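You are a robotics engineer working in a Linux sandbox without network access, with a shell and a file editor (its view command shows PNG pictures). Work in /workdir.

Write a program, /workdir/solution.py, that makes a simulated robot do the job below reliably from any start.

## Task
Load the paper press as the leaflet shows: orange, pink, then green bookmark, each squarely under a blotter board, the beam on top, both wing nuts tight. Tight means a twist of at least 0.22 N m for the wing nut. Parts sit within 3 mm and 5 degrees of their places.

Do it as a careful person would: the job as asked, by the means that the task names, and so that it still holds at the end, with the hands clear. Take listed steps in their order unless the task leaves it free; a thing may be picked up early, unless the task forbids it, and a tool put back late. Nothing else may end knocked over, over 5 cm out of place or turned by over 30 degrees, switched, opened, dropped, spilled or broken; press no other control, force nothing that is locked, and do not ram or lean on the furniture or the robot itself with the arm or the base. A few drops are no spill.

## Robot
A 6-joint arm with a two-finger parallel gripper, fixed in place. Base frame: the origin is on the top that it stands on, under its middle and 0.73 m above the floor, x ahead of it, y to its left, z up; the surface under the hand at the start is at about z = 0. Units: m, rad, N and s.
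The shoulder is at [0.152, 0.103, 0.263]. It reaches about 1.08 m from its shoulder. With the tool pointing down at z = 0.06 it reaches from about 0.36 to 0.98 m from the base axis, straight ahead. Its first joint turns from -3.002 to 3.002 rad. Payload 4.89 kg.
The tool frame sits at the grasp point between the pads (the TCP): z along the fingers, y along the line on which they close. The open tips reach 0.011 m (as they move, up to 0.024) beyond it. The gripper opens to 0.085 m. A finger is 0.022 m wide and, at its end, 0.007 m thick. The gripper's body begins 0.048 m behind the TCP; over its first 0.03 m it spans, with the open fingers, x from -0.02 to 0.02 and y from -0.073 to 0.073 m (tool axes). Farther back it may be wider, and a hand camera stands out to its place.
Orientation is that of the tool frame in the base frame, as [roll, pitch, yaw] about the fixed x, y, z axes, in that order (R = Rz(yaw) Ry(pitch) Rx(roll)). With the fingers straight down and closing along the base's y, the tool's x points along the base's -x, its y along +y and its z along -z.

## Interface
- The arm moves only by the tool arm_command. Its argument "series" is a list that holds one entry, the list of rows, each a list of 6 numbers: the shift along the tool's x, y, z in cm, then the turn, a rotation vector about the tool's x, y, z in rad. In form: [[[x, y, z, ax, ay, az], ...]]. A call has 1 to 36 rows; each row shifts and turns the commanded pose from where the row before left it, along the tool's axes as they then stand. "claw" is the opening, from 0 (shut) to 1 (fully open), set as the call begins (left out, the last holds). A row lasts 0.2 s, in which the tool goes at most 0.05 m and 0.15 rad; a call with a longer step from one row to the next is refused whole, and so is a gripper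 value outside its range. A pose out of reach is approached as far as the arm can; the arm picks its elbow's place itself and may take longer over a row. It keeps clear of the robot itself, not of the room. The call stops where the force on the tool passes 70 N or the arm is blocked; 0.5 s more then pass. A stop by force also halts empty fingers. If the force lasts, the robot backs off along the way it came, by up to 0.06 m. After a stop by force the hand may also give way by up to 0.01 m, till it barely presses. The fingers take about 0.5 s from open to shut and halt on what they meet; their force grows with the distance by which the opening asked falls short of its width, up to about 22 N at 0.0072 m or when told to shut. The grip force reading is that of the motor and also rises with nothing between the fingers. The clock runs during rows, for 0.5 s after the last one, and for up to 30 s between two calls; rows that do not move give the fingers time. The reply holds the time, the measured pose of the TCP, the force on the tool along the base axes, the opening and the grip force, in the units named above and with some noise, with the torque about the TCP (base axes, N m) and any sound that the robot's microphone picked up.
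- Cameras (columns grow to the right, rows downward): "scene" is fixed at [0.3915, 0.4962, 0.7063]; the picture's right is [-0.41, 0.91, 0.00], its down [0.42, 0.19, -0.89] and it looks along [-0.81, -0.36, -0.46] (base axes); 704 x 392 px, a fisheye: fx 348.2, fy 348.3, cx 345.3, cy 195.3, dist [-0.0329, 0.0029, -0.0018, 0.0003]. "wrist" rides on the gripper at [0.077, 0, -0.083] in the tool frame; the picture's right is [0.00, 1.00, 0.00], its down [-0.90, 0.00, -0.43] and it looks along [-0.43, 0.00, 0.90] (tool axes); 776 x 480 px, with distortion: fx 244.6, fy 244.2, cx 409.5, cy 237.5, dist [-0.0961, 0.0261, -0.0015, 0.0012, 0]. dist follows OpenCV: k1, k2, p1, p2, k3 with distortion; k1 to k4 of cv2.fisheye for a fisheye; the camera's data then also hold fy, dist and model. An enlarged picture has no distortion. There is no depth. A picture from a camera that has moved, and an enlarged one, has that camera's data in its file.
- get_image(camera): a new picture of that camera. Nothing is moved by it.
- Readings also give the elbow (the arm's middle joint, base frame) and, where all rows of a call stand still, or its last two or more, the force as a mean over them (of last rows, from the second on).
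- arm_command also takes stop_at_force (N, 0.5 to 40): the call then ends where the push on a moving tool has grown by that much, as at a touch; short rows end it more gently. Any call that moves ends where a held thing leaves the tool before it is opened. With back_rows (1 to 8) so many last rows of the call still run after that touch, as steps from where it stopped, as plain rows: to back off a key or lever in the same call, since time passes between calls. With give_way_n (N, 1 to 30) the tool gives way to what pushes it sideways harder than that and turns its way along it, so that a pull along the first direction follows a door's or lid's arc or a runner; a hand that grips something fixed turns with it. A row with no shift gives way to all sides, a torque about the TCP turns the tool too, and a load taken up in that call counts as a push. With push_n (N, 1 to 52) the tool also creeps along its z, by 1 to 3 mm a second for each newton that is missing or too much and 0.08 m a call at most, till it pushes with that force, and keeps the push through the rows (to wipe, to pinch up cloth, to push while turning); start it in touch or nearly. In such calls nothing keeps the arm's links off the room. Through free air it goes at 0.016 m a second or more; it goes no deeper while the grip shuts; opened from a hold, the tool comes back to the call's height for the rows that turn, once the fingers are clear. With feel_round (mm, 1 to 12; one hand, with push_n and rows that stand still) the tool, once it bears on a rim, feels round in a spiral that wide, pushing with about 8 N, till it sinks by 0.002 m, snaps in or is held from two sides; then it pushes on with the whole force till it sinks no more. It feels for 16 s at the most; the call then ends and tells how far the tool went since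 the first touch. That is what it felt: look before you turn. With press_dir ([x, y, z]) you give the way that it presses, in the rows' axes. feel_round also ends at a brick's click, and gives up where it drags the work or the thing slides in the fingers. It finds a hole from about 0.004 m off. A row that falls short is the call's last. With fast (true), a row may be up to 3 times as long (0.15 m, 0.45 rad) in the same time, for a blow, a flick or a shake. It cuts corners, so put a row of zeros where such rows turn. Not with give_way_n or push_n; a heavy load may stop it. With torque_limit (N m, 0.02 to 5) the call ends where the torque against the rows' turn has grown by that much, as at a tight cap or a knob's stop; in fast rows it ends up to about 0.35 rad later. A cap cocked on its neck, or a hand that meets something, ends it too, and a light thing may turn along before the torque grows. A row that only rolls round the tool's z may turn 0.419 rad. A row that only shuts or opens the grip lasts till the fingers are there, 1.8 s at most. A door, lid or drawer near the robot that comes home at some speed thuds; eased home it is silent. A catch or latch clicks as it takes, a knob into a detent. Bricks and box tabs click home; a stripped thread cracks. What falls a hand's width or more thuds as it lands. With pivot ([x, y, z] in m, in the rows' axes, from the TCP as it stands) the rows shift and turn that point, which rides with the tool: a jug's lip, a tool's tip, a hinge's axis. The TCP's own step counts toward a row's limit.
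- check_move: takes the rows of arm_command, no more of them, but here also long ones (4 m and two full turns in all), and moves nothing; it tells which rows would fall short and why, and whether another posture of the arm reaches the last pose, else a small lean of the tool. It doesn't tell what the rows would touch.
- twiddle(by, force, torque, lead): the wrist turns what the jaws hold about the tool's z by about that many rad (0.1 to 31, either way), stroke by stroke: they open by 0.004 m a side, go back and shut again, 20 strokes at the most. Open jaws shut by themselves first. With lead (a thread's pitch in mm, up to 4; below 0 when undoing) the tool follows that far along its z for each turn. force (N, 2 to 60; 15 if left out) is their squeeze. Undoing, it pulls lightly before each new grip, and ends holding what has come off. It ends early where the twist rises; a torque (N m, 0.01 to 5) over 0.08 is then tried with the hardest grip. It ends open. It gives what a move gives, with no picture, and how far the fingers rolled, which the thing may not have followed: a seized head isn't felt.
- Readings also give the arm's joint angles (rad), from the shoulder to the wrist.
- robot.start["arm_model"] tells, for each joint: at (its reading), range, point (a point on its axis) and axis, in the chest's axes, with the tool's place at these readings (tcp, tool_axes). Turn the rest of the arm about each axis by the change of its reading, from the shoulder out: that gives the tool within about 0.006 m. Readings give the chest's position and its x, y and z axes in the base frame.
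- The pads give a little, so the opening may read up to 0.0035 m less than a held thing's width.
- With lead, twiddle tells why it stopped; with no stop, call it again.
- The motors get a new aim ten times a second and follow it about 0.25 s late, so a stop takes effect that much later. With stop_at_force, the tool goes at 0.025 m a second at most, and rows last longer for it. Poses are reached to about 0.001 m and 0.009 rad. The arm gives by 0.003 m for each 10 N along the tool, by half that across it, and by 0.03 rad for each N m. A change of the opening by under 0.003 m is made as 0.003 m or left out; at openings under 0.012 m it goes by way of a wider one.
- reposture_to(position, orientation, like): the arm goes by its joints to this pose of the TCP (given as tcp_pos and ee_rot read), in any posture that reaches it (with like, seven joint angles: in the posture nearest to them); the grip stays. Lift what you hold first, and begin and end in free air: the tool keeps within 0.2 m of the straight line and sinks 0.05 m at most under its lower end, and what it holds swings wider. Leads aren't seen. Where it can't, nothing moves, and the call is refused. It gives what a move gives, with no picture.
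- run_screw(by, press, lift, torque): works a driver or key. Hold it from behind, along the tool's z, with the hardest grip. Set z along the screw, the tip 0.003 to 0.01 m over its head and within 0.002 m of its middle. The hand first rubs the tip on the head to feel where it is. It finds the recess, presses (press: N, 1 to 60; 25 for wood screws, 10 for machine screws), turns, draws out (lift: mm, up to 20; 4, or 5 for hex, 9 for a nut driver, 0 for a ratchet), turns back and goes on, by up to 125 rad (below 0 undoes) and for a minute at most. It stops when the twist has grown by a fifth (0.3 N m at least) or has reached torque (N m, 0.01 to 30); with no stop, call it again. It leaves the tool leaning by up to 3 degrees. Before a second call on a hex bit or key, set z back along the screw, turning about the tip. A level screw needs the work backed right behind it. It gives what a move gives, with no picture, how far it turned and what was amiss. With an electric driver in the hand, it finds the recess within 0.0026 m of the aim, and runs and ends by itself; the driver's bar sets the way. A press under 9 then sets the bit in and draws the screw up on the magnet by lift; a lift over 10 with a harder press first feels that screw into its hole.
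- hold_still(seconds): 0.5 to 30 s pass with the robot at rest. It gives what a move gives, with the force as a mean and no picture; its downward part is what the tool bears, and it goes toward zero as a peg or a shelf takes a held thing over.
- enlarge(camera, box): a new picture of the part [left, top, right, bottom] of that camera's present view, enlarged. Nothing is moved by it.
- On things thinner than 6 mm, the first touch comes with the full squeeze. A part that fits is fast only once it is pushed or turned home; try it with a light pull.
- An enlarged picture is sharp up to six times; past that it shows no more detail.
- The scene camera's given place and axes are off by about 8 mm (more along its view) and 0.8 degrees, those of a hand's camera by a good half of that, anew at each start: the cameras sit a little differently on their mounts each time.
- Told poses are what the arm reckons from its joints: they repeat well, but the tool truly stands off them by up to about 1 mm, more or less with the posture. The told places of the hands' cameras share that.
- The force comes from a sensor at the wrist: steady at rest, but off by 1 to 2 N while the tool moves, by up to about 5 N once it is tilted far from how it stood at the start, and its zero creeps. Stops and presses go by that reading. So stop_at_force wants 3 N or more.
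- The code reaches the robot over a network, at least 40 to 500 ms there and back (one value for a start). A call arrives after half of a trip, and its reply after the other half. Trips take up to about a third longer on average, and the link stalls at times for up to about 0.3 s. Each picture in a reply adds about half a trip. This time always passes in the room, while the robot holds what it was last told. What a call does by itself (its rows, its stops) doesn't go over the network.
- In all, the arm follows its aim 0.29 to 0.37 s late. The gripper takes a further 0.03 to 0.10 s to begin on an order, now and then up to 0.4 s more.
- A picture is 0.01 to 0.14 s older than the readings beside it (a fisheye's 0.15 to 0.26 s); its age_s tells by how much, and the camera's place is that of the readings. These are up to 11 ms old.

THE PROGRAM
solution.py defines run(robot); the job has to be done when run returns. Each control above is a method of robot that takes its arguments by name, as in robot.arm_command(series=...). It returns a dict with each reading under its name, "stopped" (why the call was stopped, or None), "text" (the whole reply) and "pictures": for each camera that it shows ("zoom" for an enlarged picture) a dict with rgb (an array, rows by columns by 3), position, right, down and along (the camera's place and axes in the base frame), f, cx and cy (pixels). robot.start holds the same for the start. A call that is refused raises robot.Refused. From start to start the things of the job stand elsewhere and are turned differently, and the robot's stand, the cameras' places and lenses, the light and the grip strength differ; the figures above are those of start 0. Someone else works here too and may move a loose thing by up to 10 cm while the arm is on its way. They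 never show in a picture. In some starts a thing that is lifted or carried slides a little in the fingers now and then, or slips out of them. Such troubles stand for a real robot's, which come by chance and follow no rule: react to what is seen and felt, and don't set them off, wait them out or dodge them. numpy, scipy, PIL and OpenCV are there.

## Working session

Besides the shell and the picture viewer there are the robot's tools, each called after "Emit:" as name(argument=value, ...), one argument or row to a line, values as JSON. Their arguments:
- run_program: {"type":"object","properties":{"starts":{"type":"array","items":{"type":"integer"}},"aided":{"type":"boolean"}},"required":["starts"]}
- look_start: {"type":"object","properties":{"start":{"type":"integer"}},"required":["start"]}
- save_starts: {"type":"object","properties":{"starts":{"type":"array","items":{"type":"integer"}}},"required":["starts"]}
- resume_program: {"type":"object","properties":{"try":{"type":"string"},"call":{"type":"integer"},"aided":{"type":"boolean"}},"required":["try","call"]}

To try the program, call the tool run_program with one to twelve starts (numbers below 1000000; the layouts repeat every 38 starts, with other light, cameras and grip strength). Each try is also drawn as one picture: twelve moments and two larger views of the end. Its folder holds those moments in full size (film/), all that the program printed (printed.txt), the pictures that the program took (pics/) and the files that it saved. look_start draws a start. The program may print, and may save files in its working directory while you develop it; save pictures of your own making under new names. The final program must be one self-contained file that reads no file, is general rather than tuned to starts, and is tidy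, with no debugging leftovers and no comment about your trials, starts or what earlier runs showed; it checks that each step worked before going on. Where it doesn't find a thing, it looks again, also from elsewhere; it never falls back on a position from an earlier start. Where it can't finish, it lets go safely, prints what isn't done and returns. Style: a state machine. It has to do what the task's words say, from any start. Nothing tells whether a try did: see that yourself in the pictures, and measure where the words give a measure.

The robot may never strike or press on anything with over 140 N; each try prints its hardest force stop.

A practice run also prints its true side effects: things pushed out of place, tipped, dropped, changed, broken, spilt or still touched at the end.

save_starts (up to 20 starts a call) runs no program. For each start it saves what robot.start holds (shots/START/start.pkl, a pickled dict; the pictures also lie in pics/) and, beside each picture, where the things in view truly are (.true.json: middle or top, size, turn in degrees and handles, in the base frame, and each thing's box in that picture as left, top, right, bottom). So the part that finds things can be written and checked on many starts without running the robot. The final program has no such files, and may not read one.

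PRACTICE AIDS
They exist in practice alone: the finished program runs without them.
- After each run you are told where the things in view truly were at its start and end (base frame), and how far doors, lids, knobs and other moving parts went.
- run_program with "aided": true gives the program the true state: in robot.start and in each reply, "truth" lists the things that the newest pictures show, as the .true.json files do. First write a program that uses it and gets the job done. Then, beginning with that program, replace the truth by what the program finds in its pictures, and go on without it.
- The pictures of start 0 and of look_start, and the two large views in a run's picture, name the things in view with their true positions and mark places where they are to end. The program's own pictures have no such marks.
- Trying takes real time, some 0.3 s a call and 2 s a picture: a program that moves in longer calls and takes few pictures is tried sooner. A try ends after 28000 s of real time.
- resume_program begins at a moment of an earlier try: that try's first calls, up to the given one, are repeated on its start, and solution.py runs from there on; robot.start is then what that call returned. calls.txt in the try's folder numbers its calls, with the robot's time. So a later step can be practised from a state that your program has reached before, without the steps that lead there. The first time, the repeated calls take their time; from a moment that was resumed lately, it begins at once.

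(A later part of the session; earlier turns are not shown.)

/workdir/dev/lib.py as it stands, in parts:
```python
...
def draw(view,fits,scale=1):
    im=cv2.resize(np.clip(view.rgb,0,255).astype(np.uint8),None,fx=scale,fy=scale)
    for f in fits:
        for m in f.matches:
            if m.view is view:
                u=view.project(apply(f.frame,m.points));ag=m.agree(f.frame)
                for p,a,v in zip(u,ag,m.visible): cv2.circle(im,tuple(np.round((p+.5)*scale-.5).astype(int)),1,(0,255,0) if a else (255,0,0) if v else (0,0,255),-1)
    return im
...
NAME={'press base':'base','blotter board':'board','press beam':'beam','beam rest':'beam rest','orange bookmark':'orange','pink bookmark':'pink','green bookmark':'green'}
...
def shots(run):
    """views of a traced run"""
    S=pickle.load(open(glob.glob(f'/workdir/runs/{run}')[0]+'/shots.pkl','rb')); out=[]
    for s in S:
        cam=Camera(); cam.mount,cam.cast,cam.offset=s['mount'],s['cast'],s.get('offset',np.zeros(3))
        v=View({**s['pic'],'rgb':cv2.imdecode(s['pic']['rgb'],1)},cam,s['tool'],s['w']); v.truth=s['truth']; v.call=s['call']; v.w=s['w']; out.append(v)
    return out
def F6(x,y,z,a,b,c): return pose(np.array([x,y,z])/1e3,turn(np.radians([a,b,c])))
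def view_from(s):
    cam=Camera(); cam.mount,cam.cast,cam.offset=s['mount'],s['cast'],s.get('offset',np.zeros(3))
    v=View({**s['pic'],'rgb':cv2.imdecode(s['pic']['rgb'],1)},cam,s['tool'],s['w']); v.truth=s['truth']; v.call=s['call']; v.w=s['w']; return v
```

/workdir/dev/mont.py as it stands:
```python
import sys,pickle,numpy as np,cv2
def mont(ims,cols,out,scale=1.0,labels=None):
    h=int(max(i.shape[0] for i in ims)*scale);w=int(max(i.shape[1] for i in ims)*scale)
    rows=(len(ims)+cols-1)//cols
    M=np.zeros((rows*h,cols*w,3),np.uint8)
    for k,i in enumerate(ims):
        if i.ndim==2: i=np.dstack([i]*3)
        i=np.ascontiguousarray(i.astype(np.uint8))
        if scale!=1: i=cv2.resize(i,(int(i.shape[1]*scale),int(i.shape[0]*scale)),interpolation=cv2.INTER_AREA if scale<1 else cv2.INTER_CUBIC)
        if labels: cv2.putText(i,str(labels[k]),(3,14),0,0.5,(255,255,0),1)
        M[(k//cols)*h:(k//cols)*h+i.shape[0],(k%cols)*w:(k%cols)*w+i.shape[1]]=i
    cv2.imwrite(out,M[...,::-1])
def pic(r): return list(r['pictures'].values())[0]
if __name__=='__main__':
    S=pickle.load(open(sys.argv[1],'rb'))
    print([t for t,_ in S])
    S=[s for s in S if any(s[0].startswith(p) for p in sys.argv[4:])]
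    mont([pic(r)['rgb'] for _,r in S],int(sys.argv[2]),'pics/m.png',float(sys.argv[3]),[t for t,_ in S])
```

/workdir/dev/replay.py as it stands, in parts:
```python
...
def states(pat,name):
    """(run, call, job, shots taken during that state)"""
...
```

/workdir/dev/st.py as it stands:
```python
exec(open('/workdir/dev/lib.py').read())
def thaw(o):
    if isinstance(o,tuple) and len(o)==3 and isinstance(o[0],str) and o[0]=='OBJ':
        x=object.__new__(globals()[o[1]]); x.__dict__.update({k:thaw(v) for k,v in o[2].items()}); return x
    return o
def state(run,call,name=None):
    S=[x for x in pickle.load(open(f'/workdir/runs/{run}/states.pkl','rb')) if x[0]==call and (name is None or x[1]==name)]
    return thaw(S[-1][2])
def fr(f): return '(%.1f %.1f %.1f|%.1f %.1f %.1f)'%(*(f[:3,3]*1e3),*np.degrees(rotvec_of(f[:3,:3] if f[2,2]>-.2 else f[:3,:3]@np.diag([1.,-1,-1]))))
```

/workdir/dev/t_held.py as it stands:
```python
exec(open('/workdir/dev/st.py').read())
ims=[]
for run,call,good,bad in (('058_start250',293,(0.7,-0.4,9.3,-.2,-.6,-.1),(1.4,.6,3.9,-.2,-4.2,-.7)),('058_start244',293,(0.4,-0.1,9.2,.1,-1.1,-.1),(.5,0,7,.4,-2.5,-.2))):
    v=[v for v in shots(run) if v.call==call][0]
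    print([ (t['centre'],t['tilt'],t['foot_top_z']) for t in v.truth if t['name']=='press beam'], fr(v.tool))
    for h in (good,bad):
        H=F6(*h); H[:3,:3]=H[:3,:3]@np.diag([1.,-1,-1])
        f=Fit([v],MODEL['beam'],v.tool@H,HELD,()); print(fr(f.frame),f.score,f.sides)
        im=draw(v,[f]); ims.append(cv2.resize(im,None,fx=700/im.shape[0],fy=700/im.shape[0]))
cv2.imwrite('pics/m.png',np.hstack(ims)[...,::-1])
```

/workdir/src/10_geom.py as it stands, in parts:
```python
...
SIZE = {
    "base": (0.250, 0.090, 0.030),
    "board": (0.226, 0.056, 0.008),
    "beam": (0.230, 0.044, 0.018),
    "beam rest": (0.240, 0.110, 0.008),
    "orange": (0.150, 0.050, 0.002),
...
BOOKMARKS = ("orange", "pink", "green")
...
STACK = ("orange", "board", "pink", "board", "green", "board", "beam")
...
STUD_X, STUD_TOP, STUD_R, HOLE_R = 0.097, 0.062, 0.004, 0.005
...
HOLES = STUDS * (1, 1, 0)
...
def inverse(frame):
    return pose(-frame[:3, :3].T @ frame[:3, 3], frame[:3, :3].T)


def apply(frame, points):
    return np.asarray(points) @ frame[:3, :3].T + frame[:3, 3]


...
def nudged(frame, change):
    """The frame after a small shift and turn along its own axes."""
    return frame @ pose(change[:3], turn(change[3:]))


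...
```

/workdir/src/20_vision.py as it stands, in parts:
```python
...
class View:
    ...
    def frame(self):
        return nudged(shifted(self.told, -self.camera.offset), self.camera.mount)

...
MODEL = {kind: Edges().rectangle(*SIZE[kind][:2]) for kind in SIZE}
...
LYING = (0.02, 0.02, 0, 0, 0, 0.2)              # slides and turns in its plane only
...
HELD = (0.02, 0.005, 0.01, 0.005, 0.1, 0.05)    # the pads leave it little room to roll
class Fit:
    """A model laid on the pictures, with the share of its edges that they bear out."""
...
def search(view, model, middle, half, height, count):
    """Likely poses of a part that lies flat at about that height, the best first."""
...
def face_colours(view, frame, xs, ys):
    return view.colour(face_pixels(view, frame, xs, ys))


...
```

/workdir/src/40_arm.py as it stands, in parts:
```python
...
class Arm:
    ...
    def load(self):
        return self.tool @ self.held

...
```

View /workdir/pics/m.png

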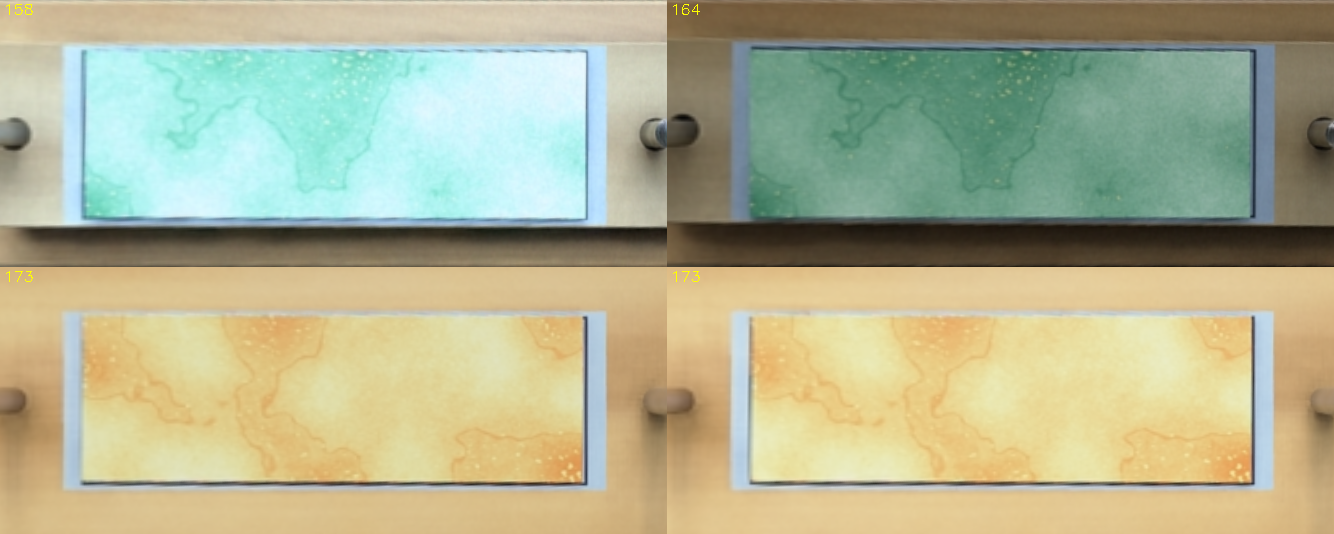

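```bash
cd /workdir && sed -i 's/ag=m.agree(f.frame)/ag=m.agree(f.frame,0.5)/' dev/lib.py && python dev/t_held.py
```

```text
[([0.245, -0.481, 0.104], 1, [0.093, 0.115])] (244.8 -481.2 122.0|0.9 -0.6 90.2)
(244.4 -480.3 112.7|0.3 -0.2 90.3) 0.5111111111111111 [0.   1.   0.25 0.92]
(245.4 -479.7 118.1|-2.6 2.6 90.9) 0.7272727272727273 [0.67 1.   0.75]
[([0.246, -0.43, 0.096], 1, [0.085, 0.107])] (245.7 -430.1 112.9|0.6 -1.1 89.7)
(245.7 -429.5 103.8|-0.2 -0.2 89.8) 0.782608695652174 [1.   1.   0.67 0.83]
(245.8 -429.5 106.0|-1.0 1.2 89.9) 0.7857142857142857 [1.   1.   0.5  0.75]
```

View /workdir/pics/m.png

```text
read_image /workdir/pics/m.png failed: ret.returncode=1, ret.stderr=b'convert: the picture is 4516x700 pixels; each side may be at most 4096\n'
```

```bash
cd /workdir && sed -i "s/^cv2.imwrite.*/mont(ims,2,'pics\/m.png',0.75)/" dev/t_held.py && python dev/t_held.py >/dev/null
```

```text
(no output)
```

View /workdir/pics/m.png

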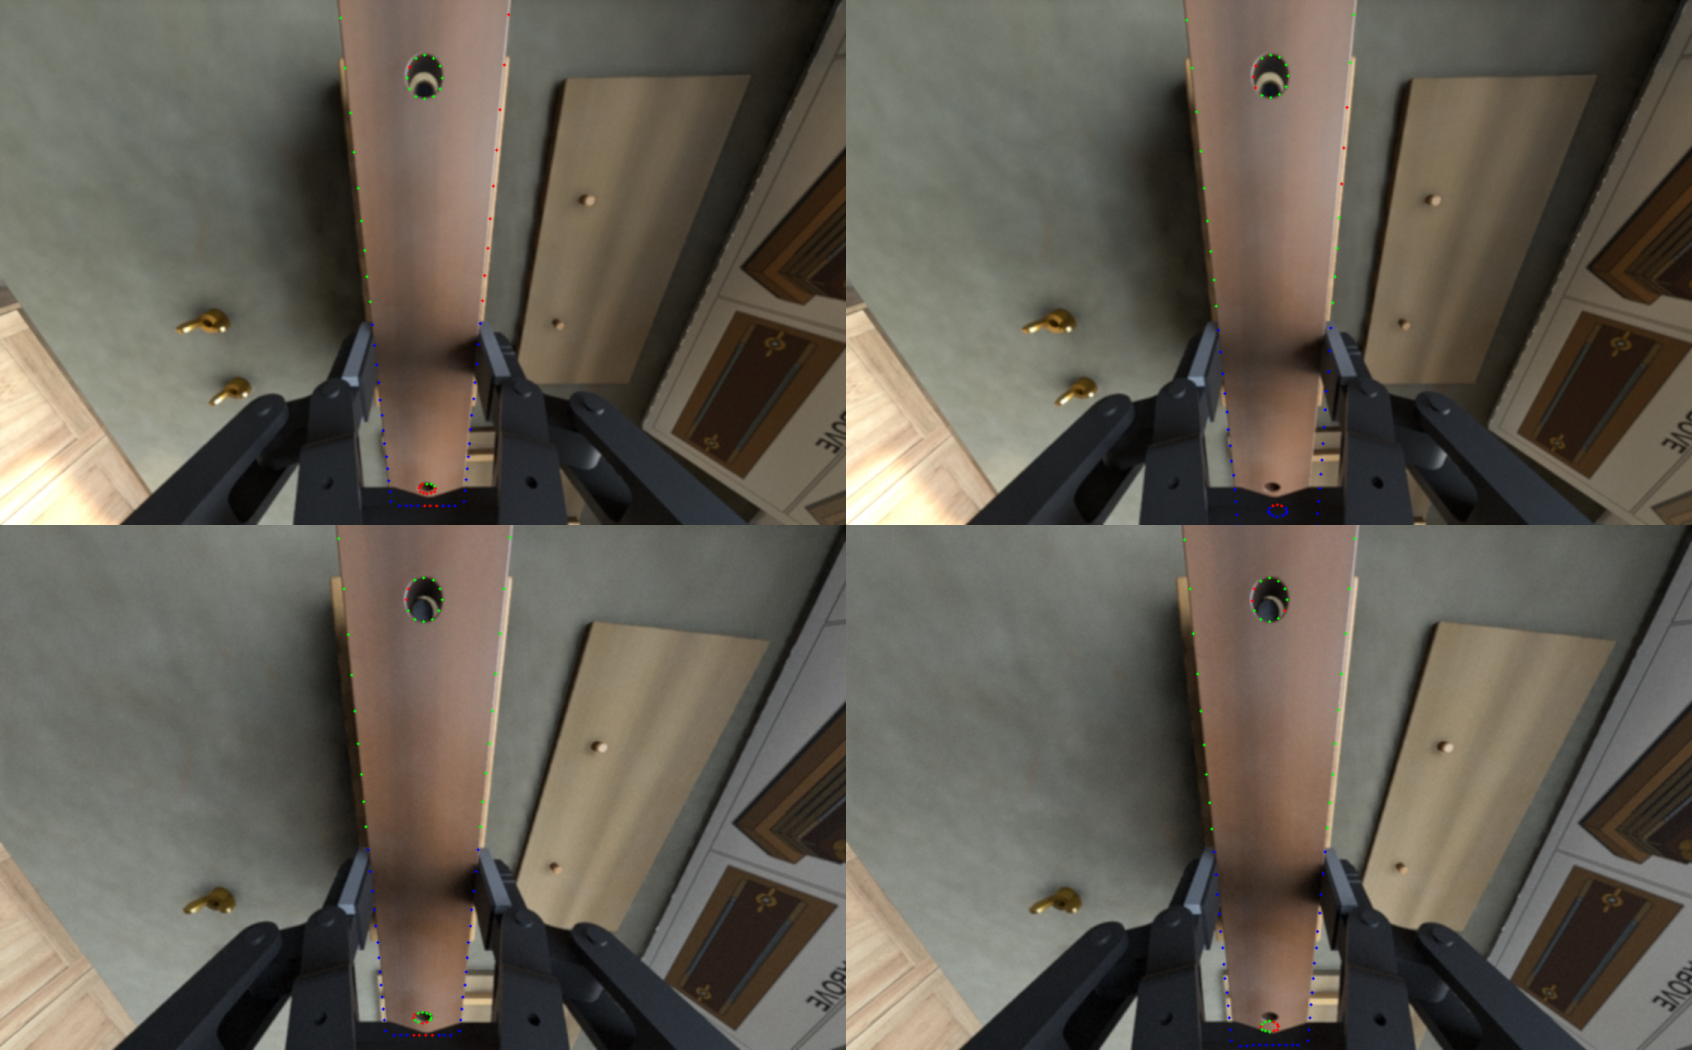

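```bash
cd /workdir && cat > dev/held_data.py <<'EOF'
exec(open('/workdir/dev/st.py').read())
import re
def HF(t):
    H=F6(*map(float,re.split(r'[ |]',t))); H[:3,:3]=H[:3,:3]@np.diag([1.,-1,-1]); return H
D=[]
for d in sorted(glob.glob('/workdir/runs/04[247]_*')+glob.glob('/workdir/runs/058_*')+glob.glob('/workdir/runs/038_*')):
    try: L=open(d+'/log.txt').read().split('\n'); SH=pickle.load(open(d+'/shots.pkl','rb')); ST=pickle.load(open(d+'/states.pkl','rb'))
    except Exception: continue
    seq=None;pic=None;kind=None
    for l in L:
        m=re.match(r'== STATE (\w+) at call (\d+)',l)
        if m:
            if m[1]=='take_part':
                J=[s for s in ST if s[0]==int(m[2]) and s[1]=='take_part'][-1][2][2]; kind=STACK[J['layers']]; seq=dict(run=d.split('/')[-1],kind=kind,items=[]); D.append(seq)
        m=re.search(r'picture (\d+)$',l)
        if m: pic=int(m[1])
        m=re.search(r'< measure_held (\S+) \((.*?)\)',l)
        if m and kind not in BOOKMARKS: seq['items'].append((SH[pic],HF(m[2]),float(m[1])))
D=[s for s in D if s['items']]
pickle.dump(D,open('/workdir/dev/held.pkl','wb'))
for kind in ('beam','board'):
    S=[s for s in D if s['kind']==kind]; print(kind,len(S),'sequences',sum(len(s['items']) for s in S))
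    for s in S:
        if max(c for _,_,c in s['items'][1:] or [(0,0,0)])>0.0035:
            out=[]
            for sh,H,c in s['items']:
                f=sh['tool']@H; T=[t for t in sh['truth'] if NAME.get(t['name'])==kind]; t=min(T,key=lambda t:np.linalg.norm(t['centre']-f[:3,3])) if T else None
                out.append('%.0f:%s'%(c*1e3,'%+.0f'%((f[2,3]-SIZE[kind][2]/2-t['centre'][2])*1e3) if t else '?'))
            print(' ',s['run'],' '.join(out))
EOF
python dev/held_data.py
```

```text
beam 52 sequences 251
  042_start41 1:-1 5:-4 3:-2 0:-2 1:-2
  044_start122 1:-1 0:-0 5:+3 6:-0 0:+0 0:-0
  047_start167 1:-0 4:-3 4:-2 0:-1 1:-2 0:-2 0:-1
  047_start182 1:-1 6:-3 6:-1 0:-1 0:-1
  058_start244 0:-1 2:-2 0:-1 5:+1 4:-1 0:-2 0:-1
  058_start250 1:-0 2:+1 10:+5 2:+5 5:+8 1:+7 6:+4 2:+5 13:-1 1:-2
  058_start256 0:-1 5:-4 3:-3 1:-2 0:-2 2:-3
board 172 sequences 657
  058_start238 0:-1 0:-0 5:-0 0:-0 0:-0
```

```bash
cd /workdir && cat > dev/t_held2.py <<'EOF'
exec(open('/workdir/dev/st.py').read())
from multiprocessing import Pool
D=pickle.load(open('/workdir/dev/held.pkl','rb'))
CH=[(slide, 0, 0, 0, pitch, 0) for pitch in (0, -0.08, 0.08, -0.2, 0.2) for slide in (0, -0.008, 0.008)]
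def cur(view,kind,guess):
    best = Fit([view], MODEL[kind], guess, HELD, (1.5, 1))
    for change in CH:
        if best.score > 0.85 and best.sides.min() > 0.4: break
        fit = Fit([view], MODEL[kind], nudged(guess, np.array(change)), HELD, (5, 3, 3, 1.5, 1))
        best = fit if fit.score > best.score + 0.02 else best
    return best
def dark(view,frame):
    spots = np.array([-0.0015, 0, 0.0015])
    ends = [(face_colours(view, frame, x + spots, spots), face_colours(view, frame, x + spots, (-0.012, 0.012))) for x in (-STUD_X, STUD_X)]
    return [np.median(wood)-np.median(hole) if len(hole) and len(wood) else np.nan for hole, wood in ends]
def bonus(view,kind,guess):
    mer=lambda f:f.score+0.3*np.all(np.array(dark(view,f.frame))>0.2)
    best = Fit([view], MODEL[kind], guess, HELD, (1.5, 1))
    for change in CH:
        if best.score > 0.85 and best.sides.min() > 0.4: break
        fit = Fit([view], MODEL[kind], nudged(guess, np.array(change)), HELD, (5, 3, 3, 1.5, 1))
        best = fit if mer(fit) > mer(best) + 0.02 else best
    return best
def near(view,kind,guess):
    def mer(f): return f.score-30*np.abs(apply(f.frame,HOLES)-apply(guess,HOLES)).max().clip(0,0.008)
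    best = max((Fit([view], MODEL[kind], guess, fr_, (1.5, 1)) for fr_ in (HELD,LYING)),key=mer)
    for change in CH:
        if best.score > 0.85 and best.sides.min() > 0.4: break
        fit = Fit([view], MODEL[kind], nudged(guess, np.array(change)), HELD, (5, 3, 3, 1.5, 1))
        best = fit if mer(fit) > mer(best) + 0.02 else best
    return best
def one(a):
    s,name=a; f=globals()[name]; kind=s['kind']; H=s['items'][0][1]; out=[]
    for sh,_,_ in s['items'][1:]:
        v=view_from(sh); fit=f(v,kind,v.tool@H); H2=inverse(v.tool)@fit.frame
        c=np.abs(apply(H,HOLES)-apply(H2,HOLES)).max(); H=H2
        T=[t for t in sh['truth'] if NAME.get(t['name'])==kind]; t=min(T,key=lambda t:np.linalg.norm(t['centre']-fit.frame[:3,3])) if T else None
        e=(fit.frame[:3,3]-Z*SIZE[kind][2]/2-t['centre'])*1e3 if t else np.full(3,np.nan)
        out.append((c*1e3,*e,fit.score,*dark(v,fit.frame)))
    return s['run'],np.array(out).reshape(-1,7)
if __name__=='__main__':
  kind=sys.argv[1]
  for name in sys.argv[2:]:
    R=Pool(4).map(one,[(s,name) for s in D if s['kind']==kind]); A=np.vstack([r for _,r in R])
    print(name,len(A),'change mean %.2f >2: %d >3.5: %d'%(A[:,0].mean(),(A[:,0]>2).sum(),(A[:,0]>3.5).sum()),'err mean',np.nanmean(A[:,1:4],0),'sd',np.nanstd(A[:,1:4],0),'z>2.5:',(np.abs(A[:,3]+.8)>2).sum(),'min score %.2f'%A[:,4].min(),'rear hidden',np.isnan(A[:,5]).sum(),'rear not dark',(A[:,5]<0.2).sum())
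    for run,r in R:
        if len(r) and (r[:,0].max()>3.5 or np.nanmax(np.abs(r[:,3]+.8))>2 or r[:,4].min()<0.6): print('  ',run,' '.join('%.0f:%+.0f(%.2f %.1f)'%(x[0],x[3],x[4],x[5]) for x in r))
EOF
python dev/t_held2.py beam cur bonus near 2>&1 | grep -v Warn
```

```text
cur 199 change mean 1.03 >2: 21 >3.5: 16 err mean [-0.14  0.23 -1.05] sd [0.7  0.58 1.4 ] z>2.5: 14 min score 0.72 rear hidden 198 rear not dark 0
   042_start41 5:-3(0.74 nan) 3:-2(0.86 nan) 0:-2(0.86 nan) 1:-2(0.88 nan)
   042_start42 1:-5(0.80 nan) 1:-2(0.88 nan) 0:-2(0.84 nan) 0:-2(0.87 nan)
   044_start116 0:-1(0.79 nan) 8:-3(0.78 nan) 0:-3(0.75 nan) 5:-1(0.76 nan)
   044_start122 0:-0(0.98 nan) 5:-0(0.85 nan) 1:-0(0.96 nan) 1:+0(0.89 nan) 0:-0(0.87 nan)
   047_start161 2:-1(0.90 nan) 2:-3(0.87 nan) 0:-2(0.84 nan) 1:-2(0.93 nan)
   047_start167 4:-3(0.82 nan) 4:-2(0.90 nan) 0:-1(0.87 nan) 1:-2(0.87 nan) 0:-2(0.93 nan) 0:-1(0.90 nan)
   047_start182 5:-4(0.76 nan) 6:-1(0.94 nan) 0:-1(0.92 nan) 0:-1(0.89 0.9)
   058_start244 2:-2(0.78 nan) 0:-1(0.80 nan) 5:+1(0.81 nan) 4:-1(0.76 nan) 0:-2(0.78 nan) 0:-1(0.78 nan)
   058_start250 2:+1(0.78 nan) 10:+5(0.73 nan) 2:+5(0.82 nan) 4:+8(0.77 nan) 1:+7(0.90 nan) 6:+4(0.80 nan) 15:-3(0.78 nan) 5:-1(0.79 nan) 1:-2(0.77 nan)
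   058_start256 5:-4(0.80 nan) 3:-3(0.89 nan) 1:-2(0.89 nan) 0:-2(0.86 nan) 1:-3(0.89 nan)
bonus 199 change mean 1.06 >2: 23 >3.5: 17 err mean [-0.12  0.23 -1.01] sd [0.73 0.67 1.39] z>2.5: 12 min score 0.57 rear hidden 195 rear not dark 0
   042_start41 5:-3(0.74 nan) 3:-2(0.86 nan) 0:-2(0.86 nan) 1:-2(0.88 nan)
   042_start42 1:-5(0.80 nan) 1:-2(0.88 nan) 0:-2(0.84 nan) 0:-2(0.87 nan)
   044_start116 0:-1(0.79 nan) 3:+1(0.57 1.2) 9:-3(0.75 nan) 5:-1(0.76 nan)
   044_start122 0:-0(0.98 nan) 5:-0(0.85 nan) 1:-0(0.96 nan) 1:+0(0.89 nan) 0:-0(0.87 nan)
   047_start161 2:-1(0.90 nan) 2:-3(0.87 nan) 0:-2(0.84 nan) 1:-2(0.93 nan)
   047_start167 4:-3(0.82 nan) 4:-2(0.90 nan) 0:-1(0.87 nan) 1:-2(0.87 nan) 0:-2(0.93 nan) 0:-1(0.90 nan)
   047_start182 4:-1(0.61 1.1) 4:-1(0.94 nan) 0:-1(0.92 nan) 0:-1(0.89 0.9)
   058_start235 0:-0(0.91 nan) 1:-1(0.86 nan) 0:-1(0.89 nan) 5:+0(0.62 0.6)
   058_start244 2:-2(0.78 nan) 0:-1(0.80 nan) 5:+1(0.81 nan) 4:-1(0.76 nan) 0:-2(0.78 nan) 0:-1(0.78 nan)
   058_start250 2:+1(0.78 nan) 10:+5(0.73 nan) 2:+5(0.82 nan) 4:+8(0.77 nan) 1:+7(0.90 nan) 6:+4(0.80 nan) 15:-3(0.78 nan) 5:-1(0.79 nan) 1:-2(0.77 nan)
   058_start256 5:-4(0.80 nan) 3:-3(0.89 nan) 1:-2(0.89 nan) 0:-2(0.86 nan) 1:-3(0.89 nan)
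near 199 change mean 0.48 >2: 7 >3.5: 1 err mean [-0.18  0.21 -1.07] sd [0.7  0.57 0.6 ] z>2.5: 2 min score 0.60 rear hidden 198 rear not dark 0
   042_start42 1:-5(0.80 nan) 1:-2(0.88 nan) 0:-2(0.84 nan) 0:-2(0.88 nan)
   044_start122 0:-0(0.98 nan) 5:-0(0.85 nan) 1:-0(0.96 nan) 1:+0(0.89 nan) 0:+0(0.92 nan)
   047_start161 0:+0(0.90 nan) 3:-3(0.87 nan) 0:-2(0.84 nan) 1:-2(0.93 nan)
```

```bash
cd /workdir && sed -i 's/if m and kind not in BOOKMARKS: seq/if m: seq/' dev/held_data.py && python dev/held_data.py >/dev/null && python - <<'EOF'
s=open('/workdir/dev/t_held2.py').read()
s=s.replace("def one(a):",'''def nearz(view,kind,guess):
    def mer(f): return f.score-30*min(np.abs(apply(inverse(guess)@f.frame,HOLES)[:,2]).max(),0.007)
    best = max((Fit([view], MODEL[kind], guess, fr_, (1.5, 1)) for fr_ in (HELD,LYING)),key=mer)
    for change in CH:
        if best.score > 0.85 and best.sides.min() > 0.4: break
        fit = Fit([view], MODEL[kind], nudged(guess, np.array(change)), HELD, (5, 3, 3, 1.5, 1))
        best = fit if mer(fit) > mer(best) + 0.02 else best
    return best
def one(a):''').replace("if s['kind']==kind]","if s['kind'] in kind.split(',')]").replace("np.nanmax(np.abs(r[:,3]+.8))>2 ","np.nanmax(np.abs(r[:,3]+.6))>2.2 ")
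open('/workdir/dev/t_held2.py','w').write(s)
EOF
python dev/t_held2.py beam nearz 2>&1 | grep -v -i Warn; python dev/t_held2.py board cur nearz 2>&1 | grep -v -i Warn;  python dev/t_held2.py orange,pink,green cur nearz 2>&1 | grep -v -i Warn
```

```text
nearz 199 change mean 0.49 >2: 7 >3.5: 1 err mean [-0.19  0.21 -1.06] sd [0.7  0.57 0.6 ] z>2.5: 2 min score 0.72 rear hidden 198 rear not dark 0
   042_start42 1:-5(0.80 nan) 1:-2(0.88 nan) 0:-2(0.84 nan) 0:-2(0.88 nan)
   044_start122 0:-0(0.98 nan) 5:-0(0.85 nan) 1:-0(0.96 nan) 1:+0(0.89 nan) 0:+0(0.92 nan)
   047_start161 0:+0(0.90 nan) 3:-3(0.87 nan) 0:-2(0.84 nan) 1:-2(0.93 nan)
cur 485 change mean 0.21 >2: 2 >3.5: 1 err mean [-0.07 -0.16 -0.33] sd [0.67 0.56 0.43] z>2.5: 0 min score 0.84 rear hidden 477 rear not dark 0
   058_start238 0:-0(0.94 nan) 5:-0(0.89 nan) 0:-0(0.90 nan) 0:-0(0.90 nan)
nearz 485 change mean 0.20 >2: 2 >3.5: 1 err mean [-0.07 -0.17 -0.33] sd [0.67 0.56 0.44] z>2.5: 0 min score 0.84 rear hidden 479 rear not dark 0
   058_start238 0:+0(0.94 nan) 5:-0(0.90 nan) 0:-0(0.90 nan) 0:-0(0.91 nan)
cur 336 change mean 0.42 >2: 6 >3.5: 6 err mean [-0.04 -0.16 -0.16] sd [0.66 0.57 0.51] z>2.5: 3 min score 0.88 rear hidden 336 rear not dark 0
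   038_start24 9:-1(1.00 nan) 4:+2(0.97 nan) 5:-2(1.00 nan) 1:-1(1.00 nan)
   044_start123 0:-0(1.00 nan) 10:-1(0.96 nan) 4:+2(0.91 nan) 0:+3(0.91 nan)
   058_start250 9:+1(1.00 nan) 1:+0(0.88 nan) 1:-0(0.91 nan)
nearz 336 change mean 0.36 >2: 5 >3.5: 5 err mean [-0.03 -0.16 -0.1 ] sd [0.66 0.58 0.5 ] z>2.5: 4 min score 0.75 rear hidden 334 rear not dark 0
   038_start24 9:-1(1.00 nan) 4:+2(0.97 nan) 1:+1(0.86 nan) 0:+2(0.86 nan)
   044_start123 0:-0(1.00 nan) 6:+1(0.75 nan) 18:-1(1.00 0.3) 1:-1(1.00 0.3)
   058_start250 9:+1(1.00 nan) 0:+0(0.97 nan) 0:+0(1.00 nan)
```

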